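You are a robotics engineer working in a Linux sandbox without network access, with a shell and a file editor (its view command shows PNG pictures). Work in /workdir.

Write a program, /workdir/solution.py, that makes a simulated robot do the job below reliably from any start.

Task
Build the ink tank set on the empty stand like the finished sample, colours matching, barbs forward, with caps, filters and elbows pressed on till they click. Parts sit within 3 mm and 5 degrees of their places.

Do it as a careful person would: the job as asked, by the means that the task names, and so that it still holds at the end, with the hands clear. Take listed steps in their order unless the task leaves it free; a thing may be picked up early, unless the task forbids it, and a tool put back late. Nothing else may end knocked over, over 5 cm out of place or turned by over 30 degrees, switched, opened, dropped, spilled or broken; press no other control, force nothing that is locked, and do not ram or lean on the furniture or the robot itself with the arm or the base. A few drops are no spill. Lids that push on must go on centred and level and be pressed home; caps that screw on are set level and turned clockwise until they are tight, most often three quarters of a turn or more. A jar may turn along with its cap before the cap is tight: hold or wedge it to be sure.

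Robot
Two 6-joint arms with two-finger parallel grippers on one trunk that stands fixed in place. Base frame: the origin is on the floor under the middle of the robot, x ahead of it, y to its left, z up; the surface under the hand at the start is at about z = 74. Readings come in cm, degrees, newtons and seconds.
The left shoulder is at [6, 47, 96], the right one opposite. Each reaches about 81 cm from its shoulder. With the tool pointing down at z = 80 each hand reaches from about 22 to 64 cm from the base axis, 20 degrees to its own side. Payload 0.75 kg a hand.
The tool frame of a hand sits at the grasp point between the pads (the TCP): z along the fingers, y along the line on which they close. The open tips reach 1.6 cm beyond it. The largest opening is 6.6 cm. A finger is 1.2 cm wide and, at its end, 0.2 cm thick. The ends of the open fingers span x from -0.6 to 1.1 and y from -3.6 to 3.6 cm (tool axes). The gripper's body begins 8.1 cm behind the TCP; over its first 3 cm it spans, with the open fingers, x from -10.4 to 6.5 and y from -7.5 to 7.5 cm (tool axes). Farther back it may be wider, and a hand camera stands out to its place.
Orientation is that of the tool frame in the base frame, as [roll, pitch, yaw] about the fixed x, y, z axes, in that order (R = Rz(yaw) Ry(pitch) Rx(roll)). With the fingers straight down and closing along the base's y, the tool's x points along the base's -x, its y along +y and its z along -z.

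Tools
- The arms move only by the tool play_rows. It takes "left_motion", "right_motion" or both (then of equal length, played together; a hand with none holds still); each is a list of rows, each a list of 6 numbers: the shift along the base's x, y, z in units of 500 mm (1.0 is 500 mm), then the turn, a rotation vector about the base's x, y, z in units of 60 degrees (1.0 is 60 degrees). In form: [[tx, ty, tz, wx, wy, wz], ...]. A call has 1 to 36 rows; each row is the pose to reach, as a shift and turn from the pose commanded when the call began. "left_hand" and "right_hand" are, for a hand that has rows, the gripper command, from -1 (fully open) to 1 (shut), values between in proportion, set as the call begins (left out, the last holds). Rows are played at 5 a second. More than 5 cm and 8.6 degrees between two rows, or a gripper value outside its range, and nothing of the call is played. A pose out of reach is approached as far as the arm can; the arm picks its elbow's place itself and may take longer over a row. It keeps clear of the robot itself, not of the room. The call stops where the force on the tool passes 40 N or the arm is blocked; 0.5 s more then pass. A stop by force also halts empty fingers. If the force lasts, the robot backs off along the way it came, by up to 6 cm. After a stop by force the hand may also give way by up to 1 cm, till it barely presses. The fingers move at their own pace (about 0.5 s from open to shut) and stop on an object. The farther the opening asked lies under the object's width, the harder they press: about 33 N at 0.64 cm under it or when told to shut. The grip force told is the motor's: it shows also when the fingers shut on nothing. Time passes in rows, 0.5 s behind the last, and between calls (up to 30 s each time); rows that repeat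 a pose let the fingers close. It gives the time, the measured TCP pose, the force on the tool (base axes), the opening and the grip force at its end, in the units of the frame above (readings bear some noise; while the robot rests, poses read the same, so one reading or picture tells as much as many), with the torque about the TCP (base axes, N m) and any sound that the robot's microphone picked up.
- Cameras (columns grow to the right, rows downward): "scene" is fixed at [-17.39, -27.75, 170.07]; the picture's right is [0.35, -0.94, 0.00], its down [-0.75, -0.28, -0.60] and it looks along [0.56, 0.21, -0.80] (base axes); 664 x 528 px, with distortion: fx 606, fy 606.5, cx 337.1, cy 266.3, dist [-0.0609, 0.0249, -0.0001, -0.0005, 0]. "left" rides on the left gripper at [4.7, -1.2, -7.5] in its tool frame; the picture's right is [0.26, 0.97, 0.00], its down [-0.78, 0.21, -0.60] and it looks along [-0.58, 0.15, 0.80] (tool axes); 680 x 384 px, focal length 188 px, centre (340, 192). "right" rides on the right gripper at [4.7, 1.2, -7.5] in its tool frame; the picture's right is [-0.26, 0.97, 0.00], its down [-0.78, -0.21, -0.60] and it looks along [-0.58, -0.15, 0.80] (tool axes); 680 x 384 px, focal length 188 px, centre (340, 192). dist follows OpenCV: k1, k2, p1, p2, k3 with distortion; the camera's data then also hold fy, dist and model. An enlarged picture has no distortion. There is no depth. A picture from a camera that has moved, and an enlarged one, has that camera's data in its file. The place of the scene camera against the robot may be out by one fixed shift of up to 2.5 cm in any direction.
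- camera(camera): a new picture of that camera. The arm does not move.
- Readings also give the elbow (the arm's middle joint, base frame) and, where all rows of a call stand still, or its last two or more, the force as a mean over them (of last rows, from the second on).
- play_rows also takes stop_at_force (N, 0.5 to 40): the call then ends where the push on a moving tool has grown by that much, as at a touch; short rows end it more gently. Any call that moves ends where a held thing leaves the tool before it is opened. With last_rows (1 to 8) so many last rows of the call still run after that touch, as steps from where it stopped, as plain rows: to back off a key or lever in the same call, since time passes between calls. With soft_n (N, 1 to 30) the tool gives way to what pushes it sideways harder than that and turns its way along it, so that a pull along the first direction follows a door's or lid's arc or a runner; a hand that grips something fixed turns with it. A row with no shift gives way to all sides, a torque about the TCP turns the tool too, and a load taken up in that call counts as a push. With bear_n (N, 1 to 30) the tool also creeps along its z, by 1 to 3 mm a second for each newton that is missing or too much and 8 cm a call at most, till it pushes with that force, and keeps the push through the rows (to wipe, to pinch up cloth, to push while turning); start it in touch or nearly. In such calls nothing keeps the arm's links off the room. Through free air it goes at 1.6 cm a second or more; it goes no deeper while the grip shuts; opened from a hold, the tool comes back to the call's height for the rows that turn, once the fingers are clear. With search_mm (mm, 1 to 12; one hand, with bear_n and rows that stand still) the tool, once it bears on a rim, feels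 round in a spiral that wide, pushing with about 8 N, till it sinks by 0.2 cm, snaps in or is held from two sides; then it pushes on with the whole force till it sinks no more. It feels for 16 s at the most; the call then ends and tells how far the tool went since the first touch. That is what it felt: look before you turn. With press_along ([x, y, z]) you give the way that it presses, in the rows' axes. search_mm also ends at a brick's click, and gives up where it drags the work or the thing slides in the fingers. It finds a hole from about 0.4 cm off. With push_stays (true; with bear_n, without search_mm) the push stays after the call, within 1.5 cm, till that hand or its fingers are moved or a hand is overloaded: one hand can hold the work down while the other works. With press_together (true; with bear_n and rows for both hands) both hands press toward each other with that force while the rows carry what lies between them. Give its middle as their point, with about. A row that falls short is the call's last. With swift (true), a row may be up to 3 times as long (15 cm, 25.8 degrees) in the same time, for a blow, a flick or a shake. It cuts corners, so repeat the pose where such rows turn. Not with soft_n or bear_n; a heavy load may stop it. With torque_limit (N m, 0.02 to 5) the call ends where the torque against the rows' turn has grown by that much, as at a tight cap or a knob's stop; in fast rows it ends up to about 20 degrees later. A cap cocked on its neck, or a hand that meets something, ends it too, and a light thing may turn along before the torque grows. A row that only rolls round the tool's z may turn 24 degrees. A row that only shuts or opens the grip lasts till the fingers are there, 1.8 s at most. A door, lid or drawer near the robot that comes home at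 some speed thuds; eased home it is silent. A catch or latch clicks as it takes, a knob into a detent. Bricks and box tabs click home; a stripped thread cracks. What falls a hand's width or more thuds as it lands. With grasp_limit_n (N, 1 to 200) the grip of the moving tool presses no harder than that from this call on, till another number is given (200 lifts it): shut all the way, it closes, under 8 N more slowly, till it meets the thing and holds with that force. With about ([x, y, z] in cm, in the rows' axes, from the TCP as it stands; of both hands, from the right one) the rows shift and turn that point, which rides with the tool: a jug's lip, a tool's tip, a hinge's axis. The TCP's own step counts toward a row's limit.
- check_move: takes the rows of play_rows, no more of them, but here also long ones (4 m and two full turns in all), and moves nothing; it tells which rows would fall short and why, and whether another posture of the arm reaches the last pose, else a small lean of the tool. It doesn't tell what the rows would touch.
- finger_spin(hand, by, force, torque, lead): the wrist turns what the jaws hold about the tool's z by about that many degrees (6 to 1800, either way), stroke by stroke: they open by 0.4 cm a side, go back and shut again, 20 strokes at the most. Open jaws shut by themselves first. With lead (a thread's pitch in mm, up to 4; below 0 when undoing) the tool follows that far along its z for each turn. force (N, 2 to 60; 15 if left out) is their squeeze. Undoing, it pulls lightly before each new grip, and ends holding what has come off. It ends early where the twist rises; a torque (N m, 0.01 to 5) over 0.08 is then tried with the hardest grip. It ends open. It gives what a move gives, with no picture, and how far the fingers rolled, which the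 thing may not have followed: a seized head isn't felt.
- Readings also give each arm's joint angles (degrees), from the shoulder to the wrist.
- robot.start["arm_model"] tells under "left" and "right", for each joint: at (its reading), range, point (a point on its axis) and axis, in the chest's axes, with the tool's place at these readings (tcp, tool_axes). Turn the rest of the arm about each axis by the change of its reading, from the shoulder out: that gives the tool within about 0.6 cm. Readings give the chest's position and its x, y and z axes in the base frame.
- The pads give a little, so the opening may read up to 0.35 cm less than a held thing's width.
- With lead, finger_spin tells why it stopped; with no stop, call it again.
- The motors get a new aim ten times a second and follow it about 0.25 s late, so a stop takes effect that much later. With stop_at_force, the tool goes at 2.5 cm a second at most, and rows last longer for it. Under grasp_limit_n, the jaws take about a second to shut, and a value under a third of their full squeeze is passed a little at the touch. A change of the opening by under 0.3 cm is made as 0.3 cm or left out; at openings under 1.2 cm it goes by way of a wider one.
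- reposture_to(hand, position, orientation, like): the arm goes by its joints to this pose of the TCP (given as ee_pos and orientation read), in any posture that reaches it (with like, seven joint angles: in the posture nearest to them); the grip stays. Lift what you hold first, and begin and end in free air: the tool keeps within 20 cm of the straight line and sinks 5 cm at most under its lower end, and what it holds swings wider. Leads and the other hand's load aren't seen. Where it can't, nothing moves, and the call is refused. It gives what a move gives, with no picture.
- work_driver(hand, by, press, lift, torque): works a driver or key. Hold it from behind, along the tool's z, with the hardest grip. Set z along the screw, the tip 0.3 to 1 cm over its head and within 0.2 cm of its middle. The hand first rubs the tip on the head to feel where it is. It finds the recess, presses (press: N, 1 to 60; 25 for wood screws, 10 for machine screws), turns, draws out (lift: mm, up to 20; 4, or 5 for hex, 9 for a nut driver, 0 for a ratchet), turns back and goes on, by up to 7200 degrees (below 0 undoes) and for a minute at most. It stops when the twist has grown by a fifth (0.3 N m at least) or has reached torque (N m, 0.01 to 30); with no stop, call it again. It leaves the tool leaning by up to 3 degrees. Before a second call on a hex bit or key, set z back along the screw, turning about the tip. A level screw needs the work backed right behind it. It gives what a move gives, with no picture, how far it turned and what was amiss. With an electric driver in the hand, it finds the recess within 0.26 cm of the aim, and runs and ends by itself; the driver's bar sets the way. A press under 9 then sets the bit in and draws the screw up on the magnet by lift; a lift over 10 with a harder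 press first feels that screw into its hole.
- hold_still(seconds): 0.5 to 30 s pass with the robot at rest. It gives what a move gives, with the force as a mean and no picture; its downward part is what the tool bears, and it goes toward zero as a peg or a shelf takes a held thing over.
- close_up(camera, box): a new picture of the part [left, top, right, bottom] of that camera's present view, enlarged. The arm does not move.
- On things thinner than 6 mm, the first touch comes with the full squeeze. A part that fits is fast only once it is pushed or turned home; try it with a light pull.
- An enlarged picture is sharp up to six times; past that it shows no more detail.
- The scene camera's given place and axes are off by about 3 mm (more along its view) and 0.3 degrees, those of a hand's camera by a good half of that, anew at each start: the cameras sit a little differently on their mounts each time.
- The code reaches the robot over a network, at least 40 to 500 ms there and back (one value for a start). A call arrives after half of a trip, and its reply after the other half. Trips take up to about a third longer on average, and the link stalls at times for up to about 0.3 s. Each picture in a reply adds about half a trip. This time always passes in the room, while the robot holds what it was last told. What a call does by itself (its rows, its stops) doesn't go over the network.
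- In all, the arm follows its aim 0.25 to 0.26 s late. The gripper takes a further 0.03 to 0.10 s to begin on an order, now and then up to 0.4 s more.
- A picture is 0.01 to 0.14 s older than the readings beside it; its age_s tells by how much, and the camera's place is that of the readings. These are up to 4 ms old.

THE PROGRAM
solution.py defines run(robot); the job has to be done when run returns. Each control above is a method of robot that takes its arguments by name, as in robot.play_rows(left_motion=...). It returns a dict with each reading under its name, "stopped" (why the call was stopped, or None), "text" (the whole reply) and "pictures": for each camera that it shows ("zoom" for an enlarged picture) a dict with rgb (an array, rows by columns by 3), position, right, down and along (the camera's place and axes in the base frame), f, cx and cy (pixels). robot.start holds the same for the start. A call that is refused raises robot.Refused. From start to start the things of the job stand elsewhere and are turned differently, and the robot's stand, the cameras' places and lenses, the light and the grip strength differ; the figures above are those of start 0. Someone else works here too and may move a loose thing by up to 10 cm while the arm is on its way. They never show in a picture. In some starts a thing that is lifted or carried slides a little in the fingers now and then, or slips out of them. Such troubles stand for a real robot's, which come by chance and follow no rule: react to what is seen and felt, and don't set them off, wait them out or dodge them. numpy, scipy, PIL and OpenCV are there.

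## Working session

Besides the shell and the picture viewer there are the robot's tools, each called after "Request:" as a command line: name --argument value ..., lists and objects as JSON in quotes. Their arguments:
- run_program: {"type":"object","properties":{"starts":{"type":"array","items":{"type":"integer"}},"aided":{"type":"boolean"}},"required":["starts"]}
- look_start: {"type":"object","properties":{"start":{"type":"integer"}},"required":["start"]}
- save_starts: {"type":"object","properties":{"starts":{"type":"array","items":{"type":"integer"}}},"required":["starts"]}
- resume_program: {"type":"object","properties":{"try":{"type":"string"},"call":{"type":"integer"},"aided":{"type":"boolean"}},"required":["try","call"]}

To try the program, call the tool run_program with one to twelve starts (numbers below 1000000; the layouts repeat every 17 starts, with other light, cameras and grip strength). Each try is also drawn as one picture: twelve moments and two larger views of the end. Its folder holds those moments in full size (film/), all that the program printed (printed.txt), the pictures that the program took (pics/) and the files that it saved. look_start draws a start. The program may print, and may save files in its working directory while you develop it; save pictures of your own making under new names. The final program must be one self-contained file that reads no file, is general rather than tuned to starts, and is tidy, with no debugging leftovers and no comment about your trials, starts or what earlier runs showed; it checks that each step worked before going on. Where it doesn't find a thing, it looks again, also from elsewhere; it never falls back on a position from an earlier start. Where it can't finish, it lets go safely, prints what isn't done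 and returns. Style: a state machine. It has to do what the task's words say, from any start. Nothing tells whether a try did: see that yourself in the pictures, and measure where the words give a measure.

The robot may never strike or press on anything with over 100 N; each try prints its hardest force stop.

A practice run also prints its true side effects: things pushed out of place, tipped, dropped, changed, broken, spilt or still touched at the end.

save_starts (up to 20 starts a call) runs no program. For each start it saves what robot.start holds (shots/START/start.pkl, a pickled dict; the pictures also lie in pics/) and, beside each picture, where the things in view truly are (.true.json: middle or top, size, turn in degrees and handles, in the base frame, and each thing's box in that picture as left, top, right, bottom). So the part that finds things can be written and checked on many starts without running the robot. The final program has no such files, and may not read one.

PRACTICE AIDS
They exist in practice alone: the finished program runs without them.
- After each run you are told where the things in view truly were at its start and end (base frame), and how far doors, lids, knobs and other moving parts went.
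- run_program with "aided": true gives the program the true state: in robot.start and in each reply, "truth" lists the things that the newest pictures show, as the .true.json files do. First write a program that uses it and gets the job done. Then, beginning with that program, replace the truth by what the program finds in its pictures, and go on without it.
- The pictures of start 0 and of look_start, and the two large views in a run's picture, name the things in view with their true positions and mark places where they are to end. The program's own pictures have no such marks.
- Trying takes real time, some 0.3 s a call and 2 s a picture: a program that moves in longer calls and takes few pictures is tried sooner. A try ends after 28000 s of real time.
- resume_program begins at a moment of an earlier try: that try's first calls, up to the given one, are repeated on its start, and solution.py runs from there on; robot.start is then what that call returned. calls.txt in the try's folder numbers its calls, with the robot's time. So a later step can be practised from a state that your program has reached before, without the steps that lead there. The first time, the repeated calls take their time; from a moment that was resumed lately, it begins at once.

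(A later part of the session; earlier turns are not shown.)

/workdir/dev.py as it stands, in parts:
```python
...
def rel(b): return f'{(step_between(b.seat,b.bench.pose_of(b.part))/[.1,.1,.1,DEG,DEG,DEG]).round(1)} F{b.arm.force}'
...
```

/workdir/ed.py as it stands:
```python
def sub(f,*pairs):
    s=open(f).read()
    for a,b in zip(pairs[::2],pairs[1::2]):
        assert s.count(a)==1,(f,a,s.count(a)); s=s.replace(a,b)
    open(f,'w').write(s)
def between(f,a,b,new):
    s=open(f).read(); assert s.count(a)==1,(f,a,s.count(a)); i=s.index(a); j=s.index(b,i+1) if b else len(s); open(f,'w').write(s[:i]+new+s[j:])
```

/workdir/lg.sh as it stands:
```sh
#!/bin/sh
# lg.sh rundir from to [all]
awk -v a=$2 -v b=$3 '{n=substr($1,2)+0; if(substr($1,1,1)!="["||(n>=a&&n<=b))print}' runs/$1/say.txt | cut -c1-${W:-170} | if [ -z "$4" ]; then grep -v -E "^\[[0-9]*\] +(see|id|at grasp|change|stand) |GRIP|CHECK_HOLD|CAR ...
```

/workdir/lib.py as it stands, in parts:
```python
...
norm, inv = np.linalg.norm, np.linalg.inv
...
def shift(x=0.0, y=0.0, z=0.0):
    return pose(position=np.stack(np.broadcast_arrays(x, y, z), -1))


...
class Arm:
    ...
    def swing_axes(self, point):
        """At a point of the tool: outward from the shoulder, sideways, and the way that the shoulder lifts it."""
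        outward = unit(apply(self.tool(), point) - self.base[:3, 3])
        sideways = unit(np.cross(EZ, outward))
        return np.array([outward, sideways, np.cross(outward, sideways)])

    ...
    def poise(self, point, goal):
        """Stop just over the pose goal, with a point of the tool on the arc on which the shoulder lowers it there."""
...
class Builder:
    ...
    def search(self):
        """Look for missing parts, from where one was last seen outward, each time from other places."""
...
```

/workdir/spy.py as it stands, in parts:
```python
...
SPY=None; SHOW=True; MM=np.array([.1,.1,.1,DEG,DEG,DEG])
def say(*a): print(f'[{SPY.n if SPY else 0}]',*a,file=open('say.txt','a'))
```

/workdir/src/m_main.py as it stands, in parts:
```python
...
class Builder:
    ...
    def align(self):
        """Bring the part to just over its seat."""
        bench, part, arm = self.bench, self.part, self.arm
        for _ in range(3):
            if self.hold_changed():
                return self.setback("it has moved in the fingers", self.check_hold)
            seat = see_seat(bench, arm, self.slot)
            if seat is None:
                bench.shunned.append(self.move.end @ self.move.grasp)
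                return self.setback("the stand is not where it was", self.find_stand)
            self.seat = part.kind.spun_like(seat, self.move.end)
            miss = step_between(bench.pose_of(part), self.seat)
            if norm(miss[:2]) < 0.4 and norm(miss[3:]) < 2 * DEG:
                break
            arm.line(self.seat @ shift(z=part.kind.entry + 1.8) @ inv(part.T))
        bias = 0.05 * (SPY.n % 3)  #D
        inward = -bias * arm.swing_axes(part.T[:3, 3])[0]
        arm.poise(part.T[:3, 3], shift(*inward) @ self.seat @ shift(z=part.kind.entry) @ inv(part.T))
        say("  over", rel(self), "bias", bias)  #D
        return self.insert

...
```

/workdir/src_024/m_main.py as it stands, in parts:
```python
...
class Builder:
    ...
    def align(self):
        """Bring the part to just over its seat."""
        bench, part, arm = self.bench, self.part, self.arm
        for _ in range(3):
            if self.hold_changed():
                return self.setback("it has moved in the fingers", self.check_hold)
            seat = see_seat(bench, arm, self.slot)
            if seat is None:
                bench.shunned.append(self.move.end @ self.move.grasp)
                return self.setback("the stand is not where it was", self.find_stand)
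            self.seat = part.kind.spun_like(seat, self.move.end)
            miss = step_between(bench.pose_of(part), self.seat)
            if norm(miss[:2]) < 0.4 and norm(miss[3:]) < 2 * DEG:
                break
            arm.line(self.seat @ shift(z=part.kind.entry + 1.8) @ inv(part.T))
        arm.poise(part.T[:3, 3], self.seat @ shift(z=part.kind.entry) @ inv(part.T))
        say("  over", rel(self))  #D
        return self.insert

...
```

Request:
run_program --starts '[68,69,70,71,72,73,74,75,76,77,78,81]' --aided true

```text
start 68: the program ran to its end; ended at 1555 s after 863 calls; force stops 0; side effects: none; picture: runs/026_start68/film.png
truly, at the start (base frame, cm): tank cover plate middle [46.0, -17.0, 75.1], turned 0.0 degrees; black square tank middle [47.9, 36.8, 78.8], turned -159.0 degrees; blue square tank middle [42.3, 3.2, 78.8], turned 171.0 degrees; red square tank middle [49.5, 14.0, 78.8], turned -147.0 degrees; yellow square tank middle [40.5, 41.3, 78.8], turned -179.0 degrees; black filler cap middle [32.8, -27.3, 74.8], turned 151.0 degrees; white disc filter middle [49.2, -26.7, 75.3], turned -169.0 degrees; black outlet elbow middle [33.9, -16.3, 75.0], turned -66.0 degrees; blue filler cap middle [54.1, -42.3, 74.8], turned -66.0 degrees; white disc filter middle [33.5, -11.6, 75.3], turned -168.0 degrees; blue outlet elbow middle [42.4, -25.1, 75.0], turned -13.0 degrees; red filler cap middle [39.6, -3.2, 74.8], turned 93.0 degrees; white disc filter middle [55.8, -47.6, 75.3], turned 154.0 degrees; red outlet elbow middle [37.4, -28.8, 74.6], turned 173.0 degrees; yellow filler cap middle [33.7, -32.7, 74.8], turned -145.0 degrees; white disc filter middle [37.8, -23.2, 75.3], turned -141.0 degrees
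truly, at the end (base frame, cm): tank cover plate middle [55.5, -1.8, 83.7], turned -89.0 degrees; black square tank middle [55.3, 4.1, 79.4], turned -88.0 degrees; blue square tank middle [55.5, 0.1, 79.4], turned -88.0 degrees; red square tank middle [55.6, -3.9, 79.4], turned -88.0 degrees; yellow square tank middle [55.7, -7.9, 79.4], turned -89.0 degrees; black filler cap middle [54.0, 4.1, 84.3], turned -101.0 degrees; white disc filter middle [57.2, -7.9, 84.7], turned 131.0 degrees; black outlet elbow middle [50.4, 3.9, 76.4], turned -89.0 degrees; blue filler cap middle [54.2, 0.1, 84.3], turned -140.0 degrees; white disc filter middle [57.1, -3.9, 84.7], turned 45.0 degrees; blue outlet elbow middle [50.5, -0.1, 76.4], turned -89.0 degrees; red filler cap middle [54.3, -3.9, 84.3], turned 65.0 degrees; white disc filter middle [56.8, 4.2, 84.7], turned 65.0 degrees; red outlet elbow middle [50.6, -4.1, 76.4], turned -89.0 degrees; yellow filler cap middle [54.4, -7.9, 84.3], turned 141.0 degrees; white disc filter middle [57.0, 0.1, 84.7], turned 70.0 degrees
The set is complete.

start 69: the program ran to its end; ended at 1531 s after 834 calls; force stops 0; side effects: none; picture: runs/026_start69/film.png
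truly, at the start (base frame, cm): tank cover plate middle [39.1, -0.5, 75.1], turned 17.0 degrees; black square tank middle [39.6, 27.6, 78.8], turned 147.0 degrees; blue square tank middle [42.0, 46.3, 78.8], turned -50.0 degrees; red square tank middle [55.1, 38.4, 78.8], turned -66.0 degrees; yellow square tank middle [40.3, 10.6, 78.8], turned 159.0 degrees; black filler cap middle [37.6, -16.7, 74.8], turned 158.0 degrees; white disc filter middle [39.6, -22.0, 75.3], turned 27.0 degrees; black outlet elbow middle [54.4, -45.9, 75.0], turned -179.0 degrees; blue filler cap middle [36.8, -32.0, 75.4], turned 9.0 degrees; white disc filter middle [42.1, -15.3, 75.3], turned -134.0 degrees; blue outlet elbow middle [50.8, -10.1, 75.0], turned -86.0 degrees; red filler cap middle [31.0, -16.1, 74.8], turned 45.0 degrees; white disc filter middle [52.9, -13.6, 75.3], turned -58.0 degrees; red outlet elbow middle [37.2, -9.1, 75.0], turned -36.0 degrees; yellow filler cap middle [51.7, -17.5, 74.8], turned 121.0 degrees; white disc filter middle [43.5, -10.4, 75.3], turned 48.0 degrees
truly, at the end (base frame, cm): tank cover plate middle [55.4, 2.9, 83.7], turned -91.0 degrees; black square tank middle [55.6, 8.9, 79.4], turned -92.0 degrees; blue square tank middle [55.5, 4.8, 79.4], turned -92.0 degrees; red square tank middle [55.3, 0.8, 79.4], turned -92.0 degrees; yellow square tank middle [55.2, -3.2, 79.4], turned -92.0 degrees; black filler cap middle [54.2, 8.9, 84.3], turned -160.0 degrees; white disc filter middle [57.0, 8.9, 84.7], turned 130.0 degrees; black outlet elbow middle [50.6, 9.0, 76.4], turned -92.0 degrees; blue filler cap middle [54.1, 4.9, 84.3], turned -39.0 degrees; white disc filter middle [56.9, 4.8, 84.7], turned -31.0 degrees; blue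 outlet elbow middle [50.4, 5.0, 76.4], turned -91.0 degrees; red filler cap middle [54.0, 0.9, 84.3], turned 148.0 degrees; white disc filter middle [56.7, -3.2, 84.7], turned -120.0 degrees; red outlet elbow middle [50.3, 1.0, 76.4], turned -92.0 degrees; yellow filler cap middle [53.9, -3.1, 84.3], turned 150.0 degrees; white disc filter middle [56.8, 0.8, 84.7], turned 77.0 degrees
The set is complete.

start 70: the program ran to its end; ended at 1276 s after 775 calls; force stops 0; side effects: none; picture: runs/026_start70/film.png
truly, at the start (base frame, cm): tank cover plate middle [36.5, 18.7, 75.1], turned -26.0 degrees; black square tank middle [28.5, 38.4, 78.8], turned -26.0 degrees; blue square tank middle [40.2, 29.6, 78.8], turned 49.0 degrees; red square tank middle [36.4, 5.7, 78.8], turned 64.0 degrees; yellow square tank middle [48.0, 47.4, 78.8], turned 77.0 degrees; black filler cap middle [42.4, -12.2, 74.8], turned 20.0 degrees; white disc filter middle [36.1, -11.4, 75.3], turned -9.0 degrees; black outlet elbow middle [39.7, -30.3, 75.6], turned 44.0 degrees; blue filler cap middle [26.1, -44.8, 74.8], turned -21.0 degrees; white disc filter middle [36.7, -5.6, 75.3], turned -129.0 degrees; blue outlet elbow middle [49.7, -36.6, 75.6], turned 123.0 degrees; red filler cap middle [28.9, -31.6, 74.8], turned 50.0 degrees; white disc filter middle [47.4, -22.6, 75.3], turned 99.0 degrees; red outlet elbow middle [34.2, -18.6, 75.0], turned 105.0 degrees; yellow filler cap middle [29.9, -43.2, 74.8], turned -89.0 degrees; white disc filter middle [48.0, -18.8, 75.3], turned 64.0 degrees
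truly, at the end (base frame, cm): tank cover plate middle [50.0, 3.3, 83.7], turned -89.0 degrees; black square tank middle [49.9, 9.3, 79.4], turned -89.0 degrees; blue square tank middle [50.0, 5.4, 79.4], turned -89.0 degrees; red square tank middle [50.1, 1.4, 79.4], turned -89.0 degrees; yellow square tank middle [50.1, -2.7, 79.4], turned -89.0 degrees; black filler cap middle [48.6, 9.3, 84.3], turned 94.0 degrees; white disc filter middle [51.5, 5.4, 84.7], turned 81.0 degrees; black outlet elbow middle [45.0, 9.3, 76.4], turned -90.0 degrees; blue filler cap middle [48.7, 5.3, 84.3], turned 25.0 degrees; white disc filter middle [51.5, 1.4, 84.7], turned -114.0 degrees; blue outlet elbow middle [45.0, 5.3, 76.4], turned -89.0 degrees; red filler cap middle [48.7, 1.3, 84.3], turned -175.0 degrees; white disc filter middle [51.4, 9.3, 84.7], turned 173.0 degrees; red outlet elbow middle [45.1, 1.3, 76.4], turned -90.0 degrees; yellow filler cap middle [48.7, -2.7, 84.3], turned -147.0 degrees; white disc filter middle [51.5, -2.7, 84.7], turned 110.0 degrees
The set is complete.

start 71: the program ran to its end; ended at 1542 s after 850 calls; force stops 0; side effects: none; picture: runs/026_start71/film.png
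truly, at the start (base frame, cm): tank cover plate middle [45.0, 2.6, 75.1], turned -75.0 degrees; black square tank middle [41.0, 16.8, 78.8], turned -29.0 degrees; blue square tank middle [41.7, 31.3, 78.8], turned -145.0 degrees; red square tank middle [41.3, 42.2, 78.8], turned 3.0 degrees; yellow square tank middle [56.2, 39.8, 78.8], turned -45.0 degrees; black filler cap middle [37.6, -35.0, 74.8], turned 145.0 degrees; white disc filter middle [45.7, -8.9, 75.3], turned -107.0 degrees; black outlet elbow middle [49.2, -14.4, 75.0], turned -25.0 degrees; blue filler cap middle [39.9, -18.4, 74.8], turned -77.0 degrees; white disc filter middle [58.6, -11.3, 75.3], turned 9.0 degrees; blue outlet elbow middle [42.0, -45.6, 75.0], turned 92.0 degrees; red filler cap middle [51.5, -30.2, 75.4], turned 89.0 degrees; white disc filter middle [37.6, -38.7, 75.3], turned -90.0 degrees; red outlet elbow middle [53.1, -9.3, 75.0], turned 119.0 degrees; yellow filler cap middle [54.9, -31.0, 75.4], turned -70.0 degrees; white disc filter middle [52.0, -19.1, 75.3], turned -77.0 degrees
truly, at the end (base frame, cm): tank cover plate middle [60.3, 3.0, 83.7], turned -90.0 degrees; black square tank middle [60.3, 9.0, 79.4], turned -90.0 degrees; blue square tank middle [60.4, 5.0, 79.4], turned -90.0 degrees; red square tank middle [60.4, 1.0, 79.4], turned -90.0 degrees; yellow square tank middle [60.3, -3.0, 79.4], turned -90.0 degrees; black filler cap middle [59.0, 9.0, 84.3], turned 127.0 degrees; white disc filter middle [61.9, 1.0, 84.7], turned -108.0 degrees; black outlet elbow middle [55.4, 9.0, 76.4], turned -90.0 degrees; blue filler cap middle [59.0, 5.0, 84.3], turned 179.0 degrees; white disc filter middle [61.8, 5.1, 84.7], turned 99.0 degrees; blue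 outlet elbow middle [55.4, 5.0, 76.4], turned -89.0 degrees; red filler cap middle [59.1, 1.0, 84.3], turned -123.0 degrees; white disc filter middle [61.8, 9.0, 84.7], turned -105.0 degrees; red outlet elbow middle [55.4, 1.0, 76.4], turned -90.0 degrees; yellow filler cap middle [59.0, -3.0, 84.3], turned -86.0 degrees; white disc filter middle [61.8, -3.0, 84.7], turned -153.0 degrees
The set is complete.

start 72: the program ran to its end; ended at 1864 s after 944 calls; force stops 0; side effects: none; picture: runs/026_start72/film.png
truly, at the start (base frame, cm): tank cover plate middle [31.4, 16.6, 75.1], turned 81.0 degrees; black square tank middle [36.6, 33.5, 78.8], turned 141.0 degrees; blue square tank middle [40.3, 23.2, 78.8], turned 22.0 degrees; red square tank middle [28.1, 41.7, 78.8], turned 77.0 degrees; yellow square tank middle [26.5, 34.7, 78.8], turned -117.0 degrees; black filler cap middle [24.7, -33.1, 74.8], turned 64.0 degrees; white disc filter middle [34.1, -6.3, 75.3], turned 173.0 degrees; black outlet elbow middle [33.6, -38.4, 75.6], turned 95.0 degrees; blue filler cap middle [26.1, -24.4, 74.8], turned 146.0 degrees; white disc filter middle [38.9, -51.9, 74.8], turned -140.0 degrees; blue outlet elbow middle [30.2, -38.8, 75.6], turned -23.0 degrees; red filler cap middle [27.6, 3.0, 74.8], turned 24.0 degrees; white disc filter middle [41.7, -21.7, 75.3], turned -170.0 degrees; red outlet elbow middle [34.7, -51.7, 75.0], turned -115.0 degrees; yellow filler cap middle [23.7, -49.9, 74.8], turned -173.0 degrees; white disc filter middle [31.4, -26.6, 75.3], turned -62.0 degrees
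truly, at the end (base frame, cm): tank cover plate middle [45.3, -2.0, 83.7], turned -90.0 degrees; black square tank middle [45.4, 3.9, 79.4], turned -90.0 degrees; blue square tank middle [45.4, 0.0, 79.4], turned -90.0 degrees; red square tank middle [45.4, -4.1, 79.4], turned -90.0 degrees; yellow square tank middle [45.4, -8.1, 79.4], turned -90.0 degrees; black filler cap middle [44.0, 3.9, 84.3], turned -41.0 degrees; white disc filter middle [46.8, -4.1, 84.7], turned 172.0 degrees; black outlet elbow middle [40.4, 3.9, 76.4], turned -90.0 degrees; blue filler cap middle [44.0, -0.1, 84.3], turned -34.0 degrees; white disc filter middle [46.8, 3.9, 84.7], turned 15.0 degrees; blue outlet elbow middle [40.4, -0.1, 76.4], turned -90.0 degrees; red filler cap middle [44.0, -4.1, 84.3], turned -38.0 degrees; white disc filter middle [46.8, 0.0, 84.7], turned -140.0 degrees; red outlet elbow middle [40.4, -4.1, 76.4], turned -90.0 degrees; yellow filler cap middle [44.0, -8.1, 84.3], turned -84.0 degrees; white disc filter middle [46.8, -8.1, 84.7], turned 177.0 degrees
The set is complete.

start 73: the program ran to its end; ended at 1476 s after 871 calls; force stops 0; side effects: none; picture: runs/026_start73/film.png
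truly, at the start (base frame, cm): tank cover plate middle [45.1, 5.6, 75.1], turned -82.0 degrees; black square tank middle [50.4, 44.2, 78.8], turned 17.0 degrees; blue square tank middle [52.4, 30.3, 78.8], turned 137.0 degrees; red square tank middle [43.5, 30.2, 78.8], turned -128.0 degrees; yellow square tank middle [52.6, 21.0, 78.8], turned -71.0 degrees; black filler cap middle [42.9, -19.5, 74.8], turned 138.0 degrees; white disc filter middle [38.1, -39.2, 75.3], turned 19.0 degrees; black outlet elbow middle [60.4, -44.6, 75.0], turned 53.0 degrees; blue filler cap middle [43.3, -43.8, 75.4], turned -38.0 degrees; white disc filter middle [38.6, -29.1, 75.3], turned 166.0 degrees; blue outlet elbow middle [51.9, -36.2, 75.6], turned -28.0 degrees; red filler cap middle [50.0, -22.4, 74.8], turned -25.0 degrees; white disc filter middle [60.6, -37.8, 75.3], turned -125.0 degrees; red outlet elbow middle [38.1, -25.6, 75.0], turned 81.0 degrees; yellow filler cap middle [54.3, -12.2, 74.8], turned -94.0 degrees; white disc filter middle [53.1, -47.5, 75.3], turned 108.0 degrees
truly, at the end (base frame, cm): tank cover plate middle [60.3, 3.0, 83.7], turned -90.0 degrees; black square tank middle [60.3, 9.1, 79.4], turned -91.0 degrees; blue square tank middle [60.3, 5.1, 79.4], turned -90.0 degrees; red square tank middle [60.3, 1.0, 79.4], turned -91.0 degrees; yellow square tank middle [60.3, -3.0, 79.4], turned -91.0 degrees; black filler cap middle [59.0, 9.1, 84.3], turned 108.0 degrees; white disc filter middle [61.7, 5.1, 84.7], turned 124.0 degrees; black outlet elbow middle [55.4, 9.1, 76.4], turned -91.0 degrees; blue filler cap middle [58.9, 5.1, 84.3], turned -53.0 degrees; white disc filter middle [61.7, 1.0, 84.7], turned 150.0 degrees; blue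 outlet elbow middle [55.3, 5.1, 76.4], turned -91.0 degrees; red filler cap middle [58.9, 1.0, 84.3], turned 95.0 degrees; white disc filter middle [61.7, -3.0, 84.7], turned -156.0 degrees; red outlet elbow middle [55.3, 1.1, 76.4], turned -91.0 degrees; yellow filler cap middle [58.9, -3.0, 84.3], turned -110.0 degrees; white disc filter middle [61.8, 9.0, 84.7], turned 152.0 degrees
The set is complete.

start 74: the program ran to its end; ended at 1413 s after 826 calls; force stops 0; side effects: none; picture: runs/026_start74/film.png
truly, at the start (base frame, cm): tank cover plate middle [32.1, -4.8, 75.1], turned -93.0 degrees; black square tank middle [25.9, 26.4, 78.8], turned -97.0 degrees; blue square tank middle [37.7, 41.7, 78.8], turned 146.0 degrees; red square tank middle [29.1, 9.3, 78.8], turned 13.0 degrees; yellow square tank middle [38.0, 25.6, 78.8], turned 105.0 degrees; black filler cap middle [27.5, -16.4, 74.8], turned 171.0 degrees; white disc filter middle [44.4, -24.3, 75.3], turned 82.0 degrees; black outlet elbow middle [35.6, -20.2, 75.0], turned -140.0 degrees; blue filler cap middle [38.0, -43.2, 75.4], turned 47.0 degrees; white disc filter middle [43.9, -38.3, 75.3], turned -160.0 degrees; blue outlet elbow middle [21.9, -25.2, 75.0], turned 144.0 degrees; red filler cap middle [31.8, -16.0, 74.8], turned -171.0 degrees; white disc filter middle [45.8, -45.7, 75.3], turned 132.0 degrees; red outlet elbow middle [22.4, -36.2, 75.0], turned 167.0 degrees; yellow filler cap middle [41.7, -10.4, 74.8], turned -147.0 degrees; white disc filter middle [24.0, -21.1, 75.3], turned 6.0 degrees
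truly, at the end (base frame, cm): tank cover plate middle [45.1, 2.7, 83.7], turned -90.0 degrees; black square tank middle [45.2, 8.7, 79.4], turned -91.0 degrees; blue square tank middle [45.2, 4.7, 79.4], turned -91.0 degrees; red square tank middle [45.1, 0.7, 79.4], turned -91.0 degrees; yellow square tank middle [45.1, -3.3, 79.4], turned -90.0 degrees; black filler cap middle [43.9, 8.7, 84.3], turned 109.0 degrees; white disc filter middle [46.6, 4.7, 84.7], turned 156.0 degrees; black outlet elbow middle [40.3, 8.8, 76.4], turned -91.0 degrees; blue filler cap middle [43.8, 4.7, 84.3], turned -13.0 degrees; white disc filter middle [46.6, -3.3, 84.7], turned 79.0 degrees; blue outlet elbow middle [40.2, 4.8, 76.4], turned -91.0 degrees; red filler cap middle [43.8, 0.7, 84.3], turned 114.0 degrees; white disc filter middle [46.7, 8.7, 84.7], turned 148.0 degrees; red outlet elbow middle [40.2, 0.8, 76.4], turned -90.0 degrees; yellow filler cap middle [43.8, -3.3, 84.3], turned 173.0 degrees; white disc filter middle [46.6, 0.7, 84.7], turned -160.0 degrees
The set is complete.

start 75: the program ran to its end; ended at 1580 s after 833 calls; force stops 0; side effects: none; picture: runs/026_start75/film.png
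truly, at the start (base frame, cm): tank cover plate middle [40.1, -8.5, 75.1], turned 6.0 degrees; black square tank middle [40.9, 9.8, 78.8], turned 31.0 degrees; blue square tank middle [44.5, 1.9, 78.8], turned 22.0 degrees; red square tank middle [46.7, 39.1, 78.8], turned -16.0 degrees; yellow square tank middle [44.5, 47.0, 78.8], turned -172.0 degrees; black filler cap middle [55.5, -52.0, 74.8], turned 158.0 degrees; white disc filter middle [33.9, -27.6, 75.3], turned -133.0 degrees; black outlet elbow middle [34.1, -41.0, 75.0], turned 169.0 degrees; blue filler cap middle [44.4, -18.0, 74.8], turned 131.0 degrees; white disc filter middle [39.7, -18.4, 75.3], turned -101.0 degrees; blue outlet elbow middle [55.0, -24.8, 75.0], turned 21.0 degrees; red filler cap middle [37.9, -44.0, 75.4], turned 43.0 degrees; white disc filter middle [55.0, -19.7, 75.3], turned 43.0 degrees; red outlet elbow middle [53.7, -38.5, 75.0], turned 106.0 degrees; yellow filler cap middle [43.5, -25.2, 74.8], turned 128.0 degrees; white disc filter middle [45.2, -37.4, 75.9], turned -123.0 degrees
truly, at the end (base frame, cm): tank cover plate middle [55.4, -2.1, 83.7], turned -91.0 degrees; black square tank middle [55.4, 3.9, 79.4], turned -91.0 degrees; blue square tank middle [55.4, -0.1, 79.4], turned -90.0 degrees; red square tank middle [55.3, -4.1, 79.4], turned -91.0 degrees; yellow square tank middle [55.3, -8.1, 79.4], turned -90.0 degrees; black filler cap middle [54.0, 3.9, 84.3], turned -113.0 degrees; white disc filter middle [56.7, -8.1, 84.7], turned 92.0 degrees; black outlet elbow middle [50.4, 4.0, 76.4], turned -91.0 degrees; blue filler cap middle [54.0, -0.1, 84.3], turned -170.0 degrees; white disc filter middle [56.8, -4.1, 84.7], turned 136.0 degrees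; blue outlet elbow middle [50.4, 0.0, 76.4], turned -91.0 degrees; red filler cap middle [54.0, -4.1, 84.3], turned 170.0 degrees; white disc filter middle [56.8, -0.1, 84.7], turned 12.0 degrees; red outlet elbow middle [50.3, -4.0, 76.4], turned -91.0 degrees; yellow filler cap middle [53.9, -8.1, 84.3], turned 38.0 degrees; white disc filter middle [56.8, 3.9, 84.7], turned -18.0 degrees
The set is complete.

start 76: the program ran to its end; ended at 1345 s after 771 calls; force stops 0; side effects: none; picture: runs/026_start76/film.png
truly, at the start (base frame, cm): tank cover plate middle [29.7, -14.2, 75.1], turned -85.0 degrees; black square tank middle [40.7, 32.8, 78.8], turned 89.0 degrees; blue square tank middle [30.6, 5.9, 78.8], turned -23.0 degrees; red square tank middle [41.9, 18.4, 78.8], turned -110.0 degrees; yellow square tank middle [31.5, 17.2, 78.8], turned 68.0 degrees; black filler cap middle [42.9, -27.1, 75.4], turned 175.0 degrees; white disc filter middle [48.7, -12.5, 75.3], turned 172.0 degrees; black outlet elbow middle [50.3, -43.9, 75.0], turned -37.0 degrees; blue filler cap middle [35.5, -37.1, 75.4], turned -1.0 degrees; white disc filter middle [35.1, -29.4, 75.9], turned 26.0 degrees; blue outlet elbow middle [28.5, -43.8, 75.0], turned 12.0 degrees; red filler cap middle [39.8, 1.2, 74.8], turned -153.0 degrees; white disc filter middle [47.6, -17.8, 75.3], turned -1.0 degrees; red outlet elbow middle [42.1, -39.9, 75.6], turned 116.0 degrees; yellow filler cap middle [33.8, -3.3, 74.8], turned 93.0 degrees; white disc filter middle [39.8, -18.7, 75.3], turned -143.0 degrees
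truly, at the end (base frame, cm): tank cover plate middle [50.4, 2.9, 83.7], turned -91.0 degrees; black square tank middle [50.5, 8.9, 79.4], turned -91.0 degrees; blue square tank middle [50.5, 4.9, 79.4], turned -91.0 degrees; red square tank middle [50.5, 0.9, 79.4], turned -91.0 degrees; yellow square tank middle [50.4, -3.1, 79.4], turned -91.0 degrees; black filler cap middle [49.2, 8.9, 84.3], turned -81.0 degrees; white disc filter middle [51.9, 0.9, 84.7], turned 81.0 degrees; black outlet elbow middle [45.5, 9.0, 76.4], turned -91.0 degrees; blue filler cap middle [49.1, 4.9, 84.3], turned -78.0 degrees; white disc filter middle [52.0, 8.8, 84.7], turned 145.0 degrees; blue outlet elbow middle [45.5, 4.9, 76.4], turned -91.0 degrees; red filler cap middle [49.1, 0.9, 84.3], turned -109.0 degrees; white disc filter middle [51.8, -3.1, 84.7], turned 27.0 degrees; red outlet elbow middle [45.4, 1.0, 76.4], turned -92.0 degrees; yellow filler cap middle [49.0, -3.1, 84.3], turned 10.0 degrees; white disc filter middle [51.9, 4.8, 84.7], turned 112.0 degrees
The set is complete.

start 77: the program ran to its end; ended at 1525 s after 810 calls; force stops 0; side effects: none; picture: runs/026_start77/film.png
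truly, at the start (base frame, cm): tank cover plate middle [32.0, -10.7, 75.1], turned -76.0 degrees; black square tank middle [42.4, 22.9, 78.8], turned -173.0 degrees; blue square tank middle [35.3, 22.1, 78.8], turned 108.0 degrees; red square tank middle [35.7, 6.0, 78.8], turned -73.0 degrees; yellow square tank middle [31.4, 33.2, 78.8], turned 90.0 degrees; black filler cap middle [47.7, -33.7, 74.8], turned -57.0 degrees; white disc filter middle [48.5, -20.1, 75.3], turned 35.0 degrees; black outlet elbow middle [47.9, -46.4, 75.0], turned 81.0 degrees; blue filler cap middle [35.1, -22.1, 74.8], turned 75.0 degrees; white disc filter middle [41.0, -42.7, 75.9], turned -157.0 degrees; blue outlet elbow middle [49.6, -41.4, 75.0], turned -83.0 degrees; red filler cap middle [34.1, -43.1, 75.4], turned -107.0 degrees; white disc filter middle [27.1, -43.7, 75.3], turned 39.0 degrees; red outlet elbow middle [41.9, -11.9, 75.0], turned -32.0 degrees; yellow filler cap middle [26.2, -39.8, 74.8], turned 98.0 degrees; white disc filter middle [28.0, -30.6, 75.3], turned -151.0 degrees
truly, at the end (base frame, cm): tank cover plate middle [50.3, 3.1, 83.7], turned -89.0 degrees; black square tank middle [50.3, 9.1, 79.4], turned -90.0 degrees; blue square tank middle [50.3, 5.0, 79.4], turned -89.0 degrees; red square tank middle [50.4, 1.0, 79.4], turned -90.0 degrees; yellow square tank middle [50.4, -3.0, 79.4], turned -90.0 degrees; black filler cap middle [48.9, 9.1, 84.3], turned 34.0 degrees; white disc filter middle [51.8, 1.0, 84.7], turned 80.0 degrees; black outlet elbow middle [45.3, 9.0, 76.4], turned -90.0 degrees; blue filler cap middle [49.0, 5.0, 84.3], turned 17.0 degrees; white disc filter middle [51.9, -3.0, 84.7], turned 114.0 degrees; blue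 outlet elbow middle [45.3, 5.0, 76.4], turned -90.0 degrees; red filler cap middle [49.0, 1.0, 84.3], turned 30.0 degrees; white disc filter middle [51.7, 9.1, 84.7], turned 119.0 degrees; red outlet elbow middle [45.3, 1.0, 76.4], turned -90.0 degrees; yellow filler cap middle [49.1, -3.0, 84.3], turned 39.0 degrees; white disc filter middle [51.8, 5.1, 84.7], turned 116.0 degrees
The set is complete.

start 78: the program ran to its end; ended at 1198 s after 727 calls; force stops 0; side effects: none; picture: runs/026_start78/film.png
truly, at the start (base frame, cm): tank cover plate middle [29.6, 3.9, 75.1], turned -111.0 degrees; black square tank middle [35.5, 21.5, 78.8], turned 39.0 degrees; blue square tank middle [27.5, 21.7, 78.8], turned 84.0 degrees; red square tank middle [40.5, 46.0, 78.8], turned -63.0 degrees; yellow square tank middle [30.2, 34.3, 78.8], turned 172.0 degrees; black filler cap middle [27.0, -29.1, 75.4], turned 21.0 degrees; white disc filter middle [41.7, -34.6, 75.3], turned -35.0 degrees; black outlet elbow middle [32.2, -12.4, 75.0], turned -42.0 degrees; blue filler cap middle [44.4, -16.3, 74.8], turned -20.0 degrees; white disc filter middle [37.9, -11.1, 75.3], turned -148.0 degrees; blue outlet elbow middle [25.2, -12.6, 75.0], turned -72.0 degrees; red filler cap middle [38.6, -17.1, 74.8], turned -146.0 degrees; white disc filter middle [43.0, -23.8, 75.3], turned 174.0 degrees; red outlet elbow middle [21.4, 1.1, 75.0], turned -154.0 degrees; yellow filler cap middle [29.3, -8.4, 74.8], turned 116.0 degrees; white disc filter middle [32.2, -34.9, 75.9], turned -13.0 degrees
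truly, at the end (base frame, cm): tank cover plate middle [45.5, 2.9, 83.7], turned -90.0 degrees; black square tank middle [45.5, 9.0, 79.4], turned -90.0 degrees; blue square tank middle [45.5, 5.0, 79.4], turned -90.0 degrees; red square tank middle [45.4, 1.0, 79.4], turned -90.0 degrees; yellow square tank middle [45.4, -3.0, 79.4], turned -89.0 degrees; black filler cap middle [44.1, 9.0, 84.3], turned -67.0 degrees; white disc filter middle [46.9, 9.0, 84.7], turned 40.0 degrees; black outlet elbow middle [40.4, 9.1, 76.4], turned -92.0 degrees; blue filler cap middle [44.1, 5.0, 84.3], turned 0.0 degrees; white disc filter middle [46.9, 1.0, 84.7], turned 106.0 degrees; blue outlet elbow middle [40.4, 5.0, 76.4], turned -90.0 degrees; red filler cap middle [44.1, 1.0, 84.3], turned 167.0 degrees; white disc filter middle [46.9, 5.0, 84.7], turned -125.0 degrees; red outlet elbow middle [40.4, 1.0, 76.4], turned -90.0 degrees; yellow filler cap middle [44.1, -3.0, 84.3], turned -37.0 degrees; white disc filter middle [46.9, -3.0, 84.7], turned -117.0 degrees
The set is complete.

start 81: the program ran to its end; ended at 1244 s after 720 calls; force stops 0; side effects: none; picture: runs/026_start81/film.png
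truly, at the start (base frame, cm): tank cover plate middle [28.7, 4.4, 75.1], turned -70.0 degrees; black square tank middle [26.5, 41.6, 78.8], turned 63.0 degrees; blue square tank middle [38.0, 17.4, 78.8], turned 58.0 degrees; red square tank middle [41.0, 33.1, 78.8], turned -112.0 degrees; yellow square tank middle [37.4, 25.3, 78.8], turned 68.0 degrees; black filler cap middle [29.9, -26.2, 74.8], turned -160.0 degrees; white disc filter middle [34.6, -51.8, 75.3], turned 105.0 degrees; black outlet elbow middle [40.5, -47.6, 75.6], turned -89.0 degrees; blue filler cap middle [45.0, -47.2, 74.8], turned 0.0 degrees; white disc filter middle [39.9, -32.6, 75.9], turned 85.0 degrees; blue outlet elbow middle [35.5, -15.3, 75.0], turned 110.0 degrees; red filler cap middle [27.6, -43.4, 75.4], turned 93.0 degrees; white disc filter middle [34.8, -46.0, 75.9], turned 107.0 degrees; red outlet elbow middle [27.8, -11.2, 75.0], turned -108.0 degrees; yellow filler cap middle [24.1, -51.1, 74.8], turned -87.0 degrees; white disc filter middle [30.2, -32.7, 75.9], turned -179.0 degrees
truly, at the end (base frame, cm): tank cover plate middle [45.3, -2.1, 83.7], turned -90.0 degrees; black square tank middle [45.4, 3.9, 79.4], turned -90.0 degrees; blue square tank middle [45.4, -0.1, 79.4], turned -90.0 degrees; red square tank middle [45.4, -4.1, 79.4], turned -90.0 degrees; yellow square tank middle [45.4, -8.1, 79.4], turned -90.0 degrees; black filler cap middle [44.1, 3.9, 84.3], turned 124.0 degrees; white disc filter middle [46.9, 3.9, 84.7], turned -150.0 degrees; black outlet elbow middle [40.4, 3.9, 76.4], turned -90.0 degrees; blue filler cap middle [44.0, -0.1, 84.3], turned -72.0 degrees; white disc filter middle [46.8, -0.1, 84.7], turned 173.0 degrees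; blue outlet elbow middle [40.4, -0.1, 76.4], turned -90.0 degrees; red filler cap middle [44.1, -4.1, 84.3], turned -72.0 degrees; white disc filter middle [46.9, -8.1, 84.7], turned -12.0 degrees; red outlet elbow middle [40.4, -4.1, 76.4], turned -89.0 degrees; yellow filler cap middle [44.1, -8.1, 84.3], turned 154.0 degrees; white disc filter middle [46.9, -4.1, 84.7], turned 63.0 degrees
The set is complete.
```

```bash
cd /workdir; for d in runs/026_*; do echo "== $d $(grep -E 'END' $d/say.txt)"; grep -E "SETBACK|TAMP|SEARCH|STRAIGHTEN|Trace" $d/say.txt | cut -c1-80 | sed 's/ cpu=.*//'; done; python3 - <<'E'
import re,glob,collections
S=collections.defaultdict(lambda:[0,0,0,0])
for f in sorted(glob.glob('runs/026_*/say.txt')):
    cur=None
    for l in open(f):
        m=re.search(r'\] ALIGN \w+ (\w+)',l)
        if m: kind=m[1]
        m=re.search(r' over .* bias ([\d.]+)',l)
        if m: cur=S[kind,m[1]]; cur[0]+=1
        if ' felt ' in l: cur[1]+=1
        if '] BACK_OFF' in l: cur[2]+=1
        if '] TAMP' in l: cur[3]+=1
for k in sorted(S): print(k,S[k])
E
```

```text
== runs/026_start68 [863] END real 3021 cpu 342
[184] SETBACK blue tank it does not go home
[243] SETBACK yellow tank stopped in row 6 (right hand): the held thing left the
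[245] SETBACK yellow tank the hand is empty
[245] SEARCH yellow tank t=471
[308] SETBACK black tank it has moved in the fingers
[716] TAMP blue elbow t=1282
[779] TAMP yellow elbow t=1390
[795] SETBACK black elbow it is not where it was
[795] SEARCH black elbow t=1414
== runs/026_start69 [834] END real 2902 cpu 295
[606] SETBACK red elbow it is not where it was
[606] SEARCH red elbow t=1080
== runs/026_start70 [775] END real 2821 cpu 304
[152] SETBACK red tank it does not go in
[559] TAMP white filter t=935
[618] TAMP red elbow t=1025
[709] TAMP yellow elbow t=1168
== runs/026_start71 [850] END real 2976 cpu 302
[290] SETBACK red cap it is not where it was
[290] SEARCH red cap t=521
[769] TAMP yellow elbow t=1395
== runs/026_start72 [944] END real 3409 cpu 430
[229] SETBACK black tank it does not go in
[315] SETBACK red cap it does not go home
[420] SETBACK black cap it lies otherwise
[423] SETBACK black cap it is not where it was
[423] SEARCH black cap t=863
[758] SETBACK white filter it has moved in the fingers
[777] TAMP white filter t=1552
== runs/026_start73 [871] END real 2870 cpu 289
[250] SETBACK yellow tank it does not go home
[472] SETBACK black cap the grip has missed
== runs/026_start74 [826] END real 2857 cpu 306
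[320] SETBACK blue cap there is no way on with this hold
[394] SETBACK yellow cap it does not go home
== runs/026_start75 [833] END real 3250 cpu 494
[138] SEARCH  t=305
[466] SETBACK yellow cap it has moved in the fingers
[600] SETBACK white filter it is not where it was
[600] SEARCH white filter t=1178
[816] TAMP black elbow t=1551
== runs/026_start76 [771] END real 2797 cpu 277
[223] SETBACK black tank it does not go in
[391] SETBACK yellow cap it does not go home
== runs/026_start77 [810] END real 2964 cpu 300
[159] SETBACK blue tank stopped in row 4 (left hand): the held thing left the to
[161] SETBACK blue tank the hand is empty
[161] SEARCH blue tank t=334
[197] SETBACK yellow tank it lies otherwise
[252] SETBACK black tank it does not go in
[612] TAMP white filter t=1161
== runs/026_start78 [727] END real 2596 cpu 282
[348] SETBACK yellow cap it does not go home
[395] SETBACK black cap it lies otherwise
[588] TAMP red elbow t=965
== runs/026_start81 [720] END real 2632 cpu 292
[214] SETBACK black tank it has moved in the fingers
[234] SETBACK black tank it does not go in
[477] SETBACK white filter it has moved in the fingers
[503] SETBACK white filter it is not where it was
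[503] SEARCH white filter t=881
[574] TAMP red elbow t=994
('cap', '0.0') [22, 3, 2, 0]
('cap', '0.05') [14, 1, 1, 0]
('cap', '0.1') [16, 0, 1, 0]
('elbow', '0.0') [13, 5, 0, 0]
('elbow', '0.05') [21, 3, 0, 5]
('elbow', '0.1') [14, 3, 0, 3]
('filter', '0.0') [13, 2, 0, 1]
('filter', '0.05') [16, 7, 0, 2]
('filter', '0.1') [19, 10, 0, 0]
('plate', '0.0') [2, 0, 0, 0]
('plate', '0.05') [6, 1, 0, 0]
('plate', '0.1') [4, 1, 0, 0]
('tank', '0.0') [23, 3, 1, 0]
('tank', '0.05') [19, 6, 3, 0]
('tank', '0.1') [13, 5, 3, 0]
```

```bash
cd /workdir && ls runs/026_start68/film/ && python3 -c "
from PIL import Image
print(Image.open('runs/026_start68/film.png').size)
import glob
for f in sorted(glob.glob('runs/026_start68/film/*'))[-3:]: print(f, Image.open(f).size)"; cat mont.py
```

```text
00_0s.png
01_60s.png
02_100s.png
03_177s.png
04_244s.png
05_388s.png
06_539s.png
07_782s.png
08_915s.png
09_1126s.png
10_1316s.png
11_1555s.png
(1280, 1000)
runs/026_start68/film/09_1126s.png (640, 400)
runs/026_start68/film/10_1316s.png (640, 400)
runs/026_start68/film/11_1555s.png (640, 400)
import sys,cv2,numpy as np
def mont(files,out,cols=2,scale=1.0):
    ims=[cv2.imread(f) if isinstance(f,str) else f for f in files]
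    h=max(i.shape[0] for i in ims); w=max(i.shape[1] for i in ims)
    rows=(len(ims)+cols-1)//cols
    M=np.zeros((rows*h,cols*w,3),np.uint8)
    for k,i in enumerate(ims):
        M[k//cols*h:k//cols*h+i.shape[0],k%cols*w:k%cols*w+i.shape[1]]=i
    if scale!=1: M=cv2.resize(M,None,fx=scale,fy=scale,interpolation=cv2.INTER_AREA if scale<1 else cv2.INTER_CUBIC)
    cv2.imwrite(out,M)
if __name__=='__main__':
    mont(sys.argv[4:],sys.argv[1],int(sys.argv[2]),float(sys.argv[3]))
```

View /workdir/runs/026_start68/film.png

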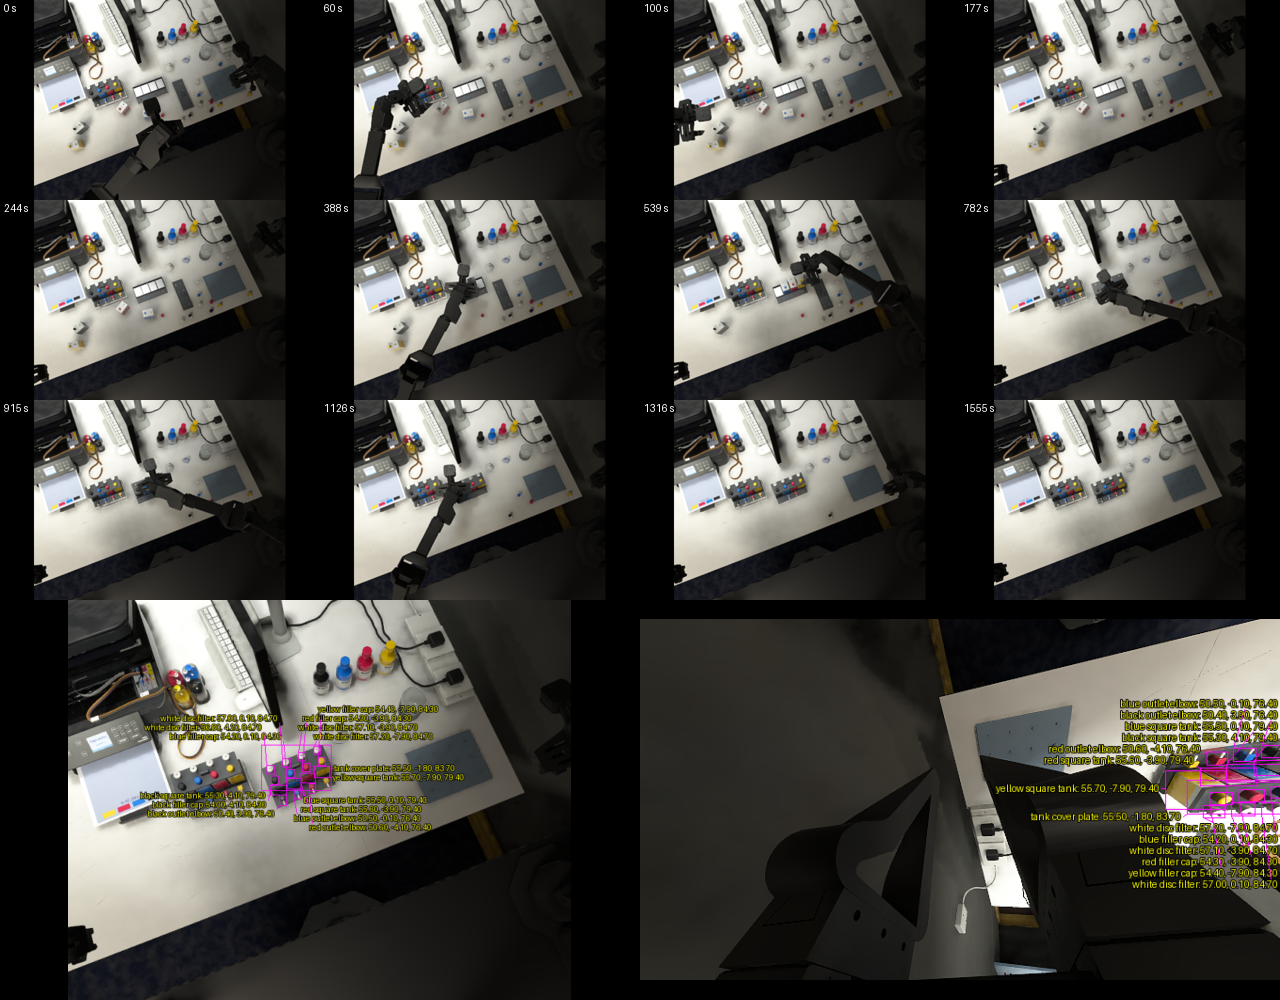

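```bash
cd /workdir; W=170 ./lg.sh 026_start72 305 322; echo; W=170 ./lg.sh 026_start74 386 396;  echo; W=170 ./lg.sh 026_start76 383 393; echo; W=170 ./lg.sh 026_start78 340 350
```

```text
[310]   settle 1.7 0.8 0.5
[310]   over [ 0.2  1.  12.9  0.6 -0.5  0.2] F[-2.5 -2.1 -1.4] bias 0.0
[311]   sunk [-0.5 -1.6  3.8 -0.1 -0.  -0.1] F[-0.5  0.3  1.6]
[312]   pushed 12 [-0.6 -0.2 -1.2  0.   0.  -0.1] [ 3.4  3.3 12.4]
[313]   pushed 19 [-1.  -6.2 -7.5 -1.   0.4 -0.1] [-0.1 -1.2 13.2]
[315]   sits [-2.6 -7.8  5.7 37.7  1.3 -0.4] F[3.  3.3 1.7]
[315] SETBACK red cap it does not go home
[315] BACK_OFF red cap t=653 cpu=182
[318]   plan red cap 6.1 119 | r1.6 [44. -5.] h90 l10 c0.0 > [ 29. -16.] h1 l29 c0.9 | r1.6 [ 29. -16.] h135 l20 c0.1 > [44. -4.] h-0 l20 c0.1

[388]   settle 0.6 0.7 0.8 1.4 1.0 1.5 0.7
[388]   over [-0.2  0.2 16.6  0.5 -0.5 -0.1] F[-3.  -4.3 -1.3] bias 0.1
[389]   sunk [-1.   0.1  5.5  0.2  0.  -0.1] F[ 1.6 -0.1  1.2]
[390]   sunk [-2.  -1.1  2.3 -0.1  0.3 -0.1] F[-3.5 -3.2  5. ]
[391]   pushed 12 [-1.1 -1.7 -2.1 -0.3  0.1  0.1] [ 3.4  2.4 12.4]
[392]   pushed 19 [-2.9 -5.6 -7.2 -1.   0.8 -0.2] [ 1.4 -0.4 14.6]
[394]   sits [ -6.4  -6.8   4.5  28.4 -15.6  -0.4] F[ 1.1 -0.8  1.5]
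[394] SETBACK yellow cap it does not go home
[394] BACK_OFF yellow cap t=674 cpu=199

[386]   settle 1.7 1.5 0.7 0.4
[386]   over [ 1.3  1.7 19.5  0.6 -0.5 -0. ] F[4.8 4.1 0.6] bias 0.0
[387]   sunk [-1.4 -1.   4.2 -0.2  0.5 -0. ] F[1.1 0.5 2. ]
[388]   sunk [-1.5 -0.6  3.2 -0.5  0.8  0. ] F[-3.6 -3.9  5. ]
[389]   pushed 12 [-2.2 -3.2 -5.8 -0.4  0.4 -0.1] [-0.6 -1.2  7.9]
[391]   sits [ -4.7  -4.5   6.   23.5 -15.1  -0.3] F[6.3 5.9 2.9]
[391] SETBACK yellow cap it does not go home
[391] BACK_OFF yellow cap t=700 cpu=188

[342]   settle 1.0 0.6 0.9 0.4
[342]   over [ 0.4  0.1 14.7  0.8  0.  -0.3] F[ 0.  -0.3 -0.5] bias 0.05
[343]   sunk [-0.8 -2.1  3.4  0.   0.5 -0.4] F[-3.3 -4.   0.3]
[344]   pushed 12 [-0.8 -1.  -1.2 -0.  -0.2 -0. ] [ 2.8  5.  13.6]
[345]   pushed 19 [-2.2 -3.  -3.  -0.4  0.2  0.1] [-0.7 -0.7 15.4]
[346]   pushed 26 [-3.8 -6.6 -7.3 -1.1  0.8  0.1] [-2.4 -1.5 18.6]
[348]   sits [ -5.6  -8.2   4.6  27.9 -14.2  -0.3] F[4.  6.  1.3]
[348] SETBACK yellow cap it does not go home
[348] BACK_OFF yellow cap t=560 cpu=177
```

```bash
cd /workdir && python3 - <<'E'
from ed import *
sub('src/m_main.py','''        bias = 0.05 * (SPY.n % 3)  #D
        inward = -bias * arm.swing_axes(part.T[:3, 3])[0]
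        arm.poise(part.T[:3, 3], shift(*inward) @ self.seat @ shift(z=part.kind.entry) @ inv(part.T))
        say("  over", rel(self), "bias", bias)  #D
''','''        arm.poise(part.T[:3, 3], self.seat @ shift(z=part.kind.entry) @ inv(part.T))
        say("  over", rel(self))  #D
''')
E
for d in runs/024_* runs/026_*; do echo "$d snaps $(grep -c 'TEXT.*snap' $d/say.txt) pops $(grep -c 'TEXT.*pop' $d/say.txt) other: $(grep TEXT $d/say.txt | grep -o 'heard: [a-z ,]*' | grep -v -E 'snap|pop' | sort | uniq -c | tr '\n' ';') $(grep 'PLACED yellow elbow' $d/say.txt | tail -1 | cut -d' ' -f7-)"; done; ls runs/026_start68 | grep -v '^d0' ; head -5 runs/026_start68/calls.txt; grep -i -m3 -E "snap|heard" runs/026_start68/calls.txt; ls runs/026_start68/pics | tail -3
```

```text
runs/024_start39 snaps 12 pops 0 other:       1 heard: thud ; [-0.09  0.07 -0.16  0.18 -0.34 -0.36]
runs/024_start41 snaps 12 pops 0 other:  [-0.95 -0.26  0.33 -0.11  0.15  0.03]
runs/024_start42 snaps 12 pops 0 other:  [-0.47 -0.15  0.22 -0.07 -0.07  0.26]
runs/024_start43 snaps 12 pops 0 other:  [-0.93 -0.31  0.19 -0.12  0.06  0.24]
runs/024_start45 snaps 12 pops 0 other:  [-1.05 -0.42 -0.24  0.04  0.08 -0.82]
runs/024_start46 snaps 12 pops 0 other:  [-0.8  -1.08 -1.49 -0.13  0.01 -0.73]
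runs/024_start48 snaps 12 pops 0 other:  [-0.57 -0.28 -0.26  0.06 -0.2  -0.62]
runs/024_start49 snaps 12 pops 0 other:  [-1.16 -0.55 -0.04  0.07  0.34 -1.53]
runs/024_start50 snaps 13 pops 1 other:  [-1.12 -0.53 -0.01 -0.06  0.2  -0.48]
runs/024_start52 snaps 7 pops 0 other:       1 heard: thud ; 
runs/024_start57 snaps 10 pops 0 other:  
runs/026_start68 snaps 12 pops 0 other:  [-0.77 -0.37 -0.01  0.04  0.03 -0.9 ]
runs/026_start69 snaps 12 pops 0 other:  [-0.96 -0.74 -1.42 -0.02 -0.14  0.02]
runs/026_start70 snaps 12 pops 0 other:  [-0.29 -0.18 -0.    0.28 -0.11 -0.7 ]
runs/026_start71 snaps 12 pops 0 other:  [-0.73 -0.14 -0.27 -0.11 -0.26  0.99]
runs/026_start72 snaps 12 pops 0 other:  [-0.62 -0.32  0.04 -0.1   0.09 -0.31]
runs/026_start73 snaps 12 pops 0 other:  [-0.58  0.27  0.1  -0.01 -0.25  0.33]
runs/026_start74 snaps 12 pops 0 other:  [-0.94 -0.66 -0.09 -0.15  0.09 -0.64]
runs/026_start75 snaps 12 pops 0 other:  [-0.64 -0.35 -0.26 -0.01  0.06  0.29]
runs/026_start76 snaps 12 pops 0 other:  [-0.62 -0.35 -0.55  0.24 -0.07 -0.85]
runs/026_start77 snaps 12 pops 0 other:  [-0.89 -0.32 -0.26  0.05  0.19 -0.58]
runs/026_start78 snaps 13 pops 1 other:  [-0.76 -0.38  0.23 -0.05  0.04 -0.38]
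runs/026_start81 snaps 12 pops 0 other:  [-0.92 -0.51  0.09 -0.04  0.08 -0.32]
calls.txt
film
film.png
fits.pkl
log.pkl
pics
printed.txt
say.txt
solution.py
states.txt
tmp.b64
1 4.3 s play_rows
2 7.5 s play_rows
3 7.7 s close_up
4 14.8 s play_rows
5 15.1 s close_up
923_zoom.png
924_zoom.json
924_zoom.png
```

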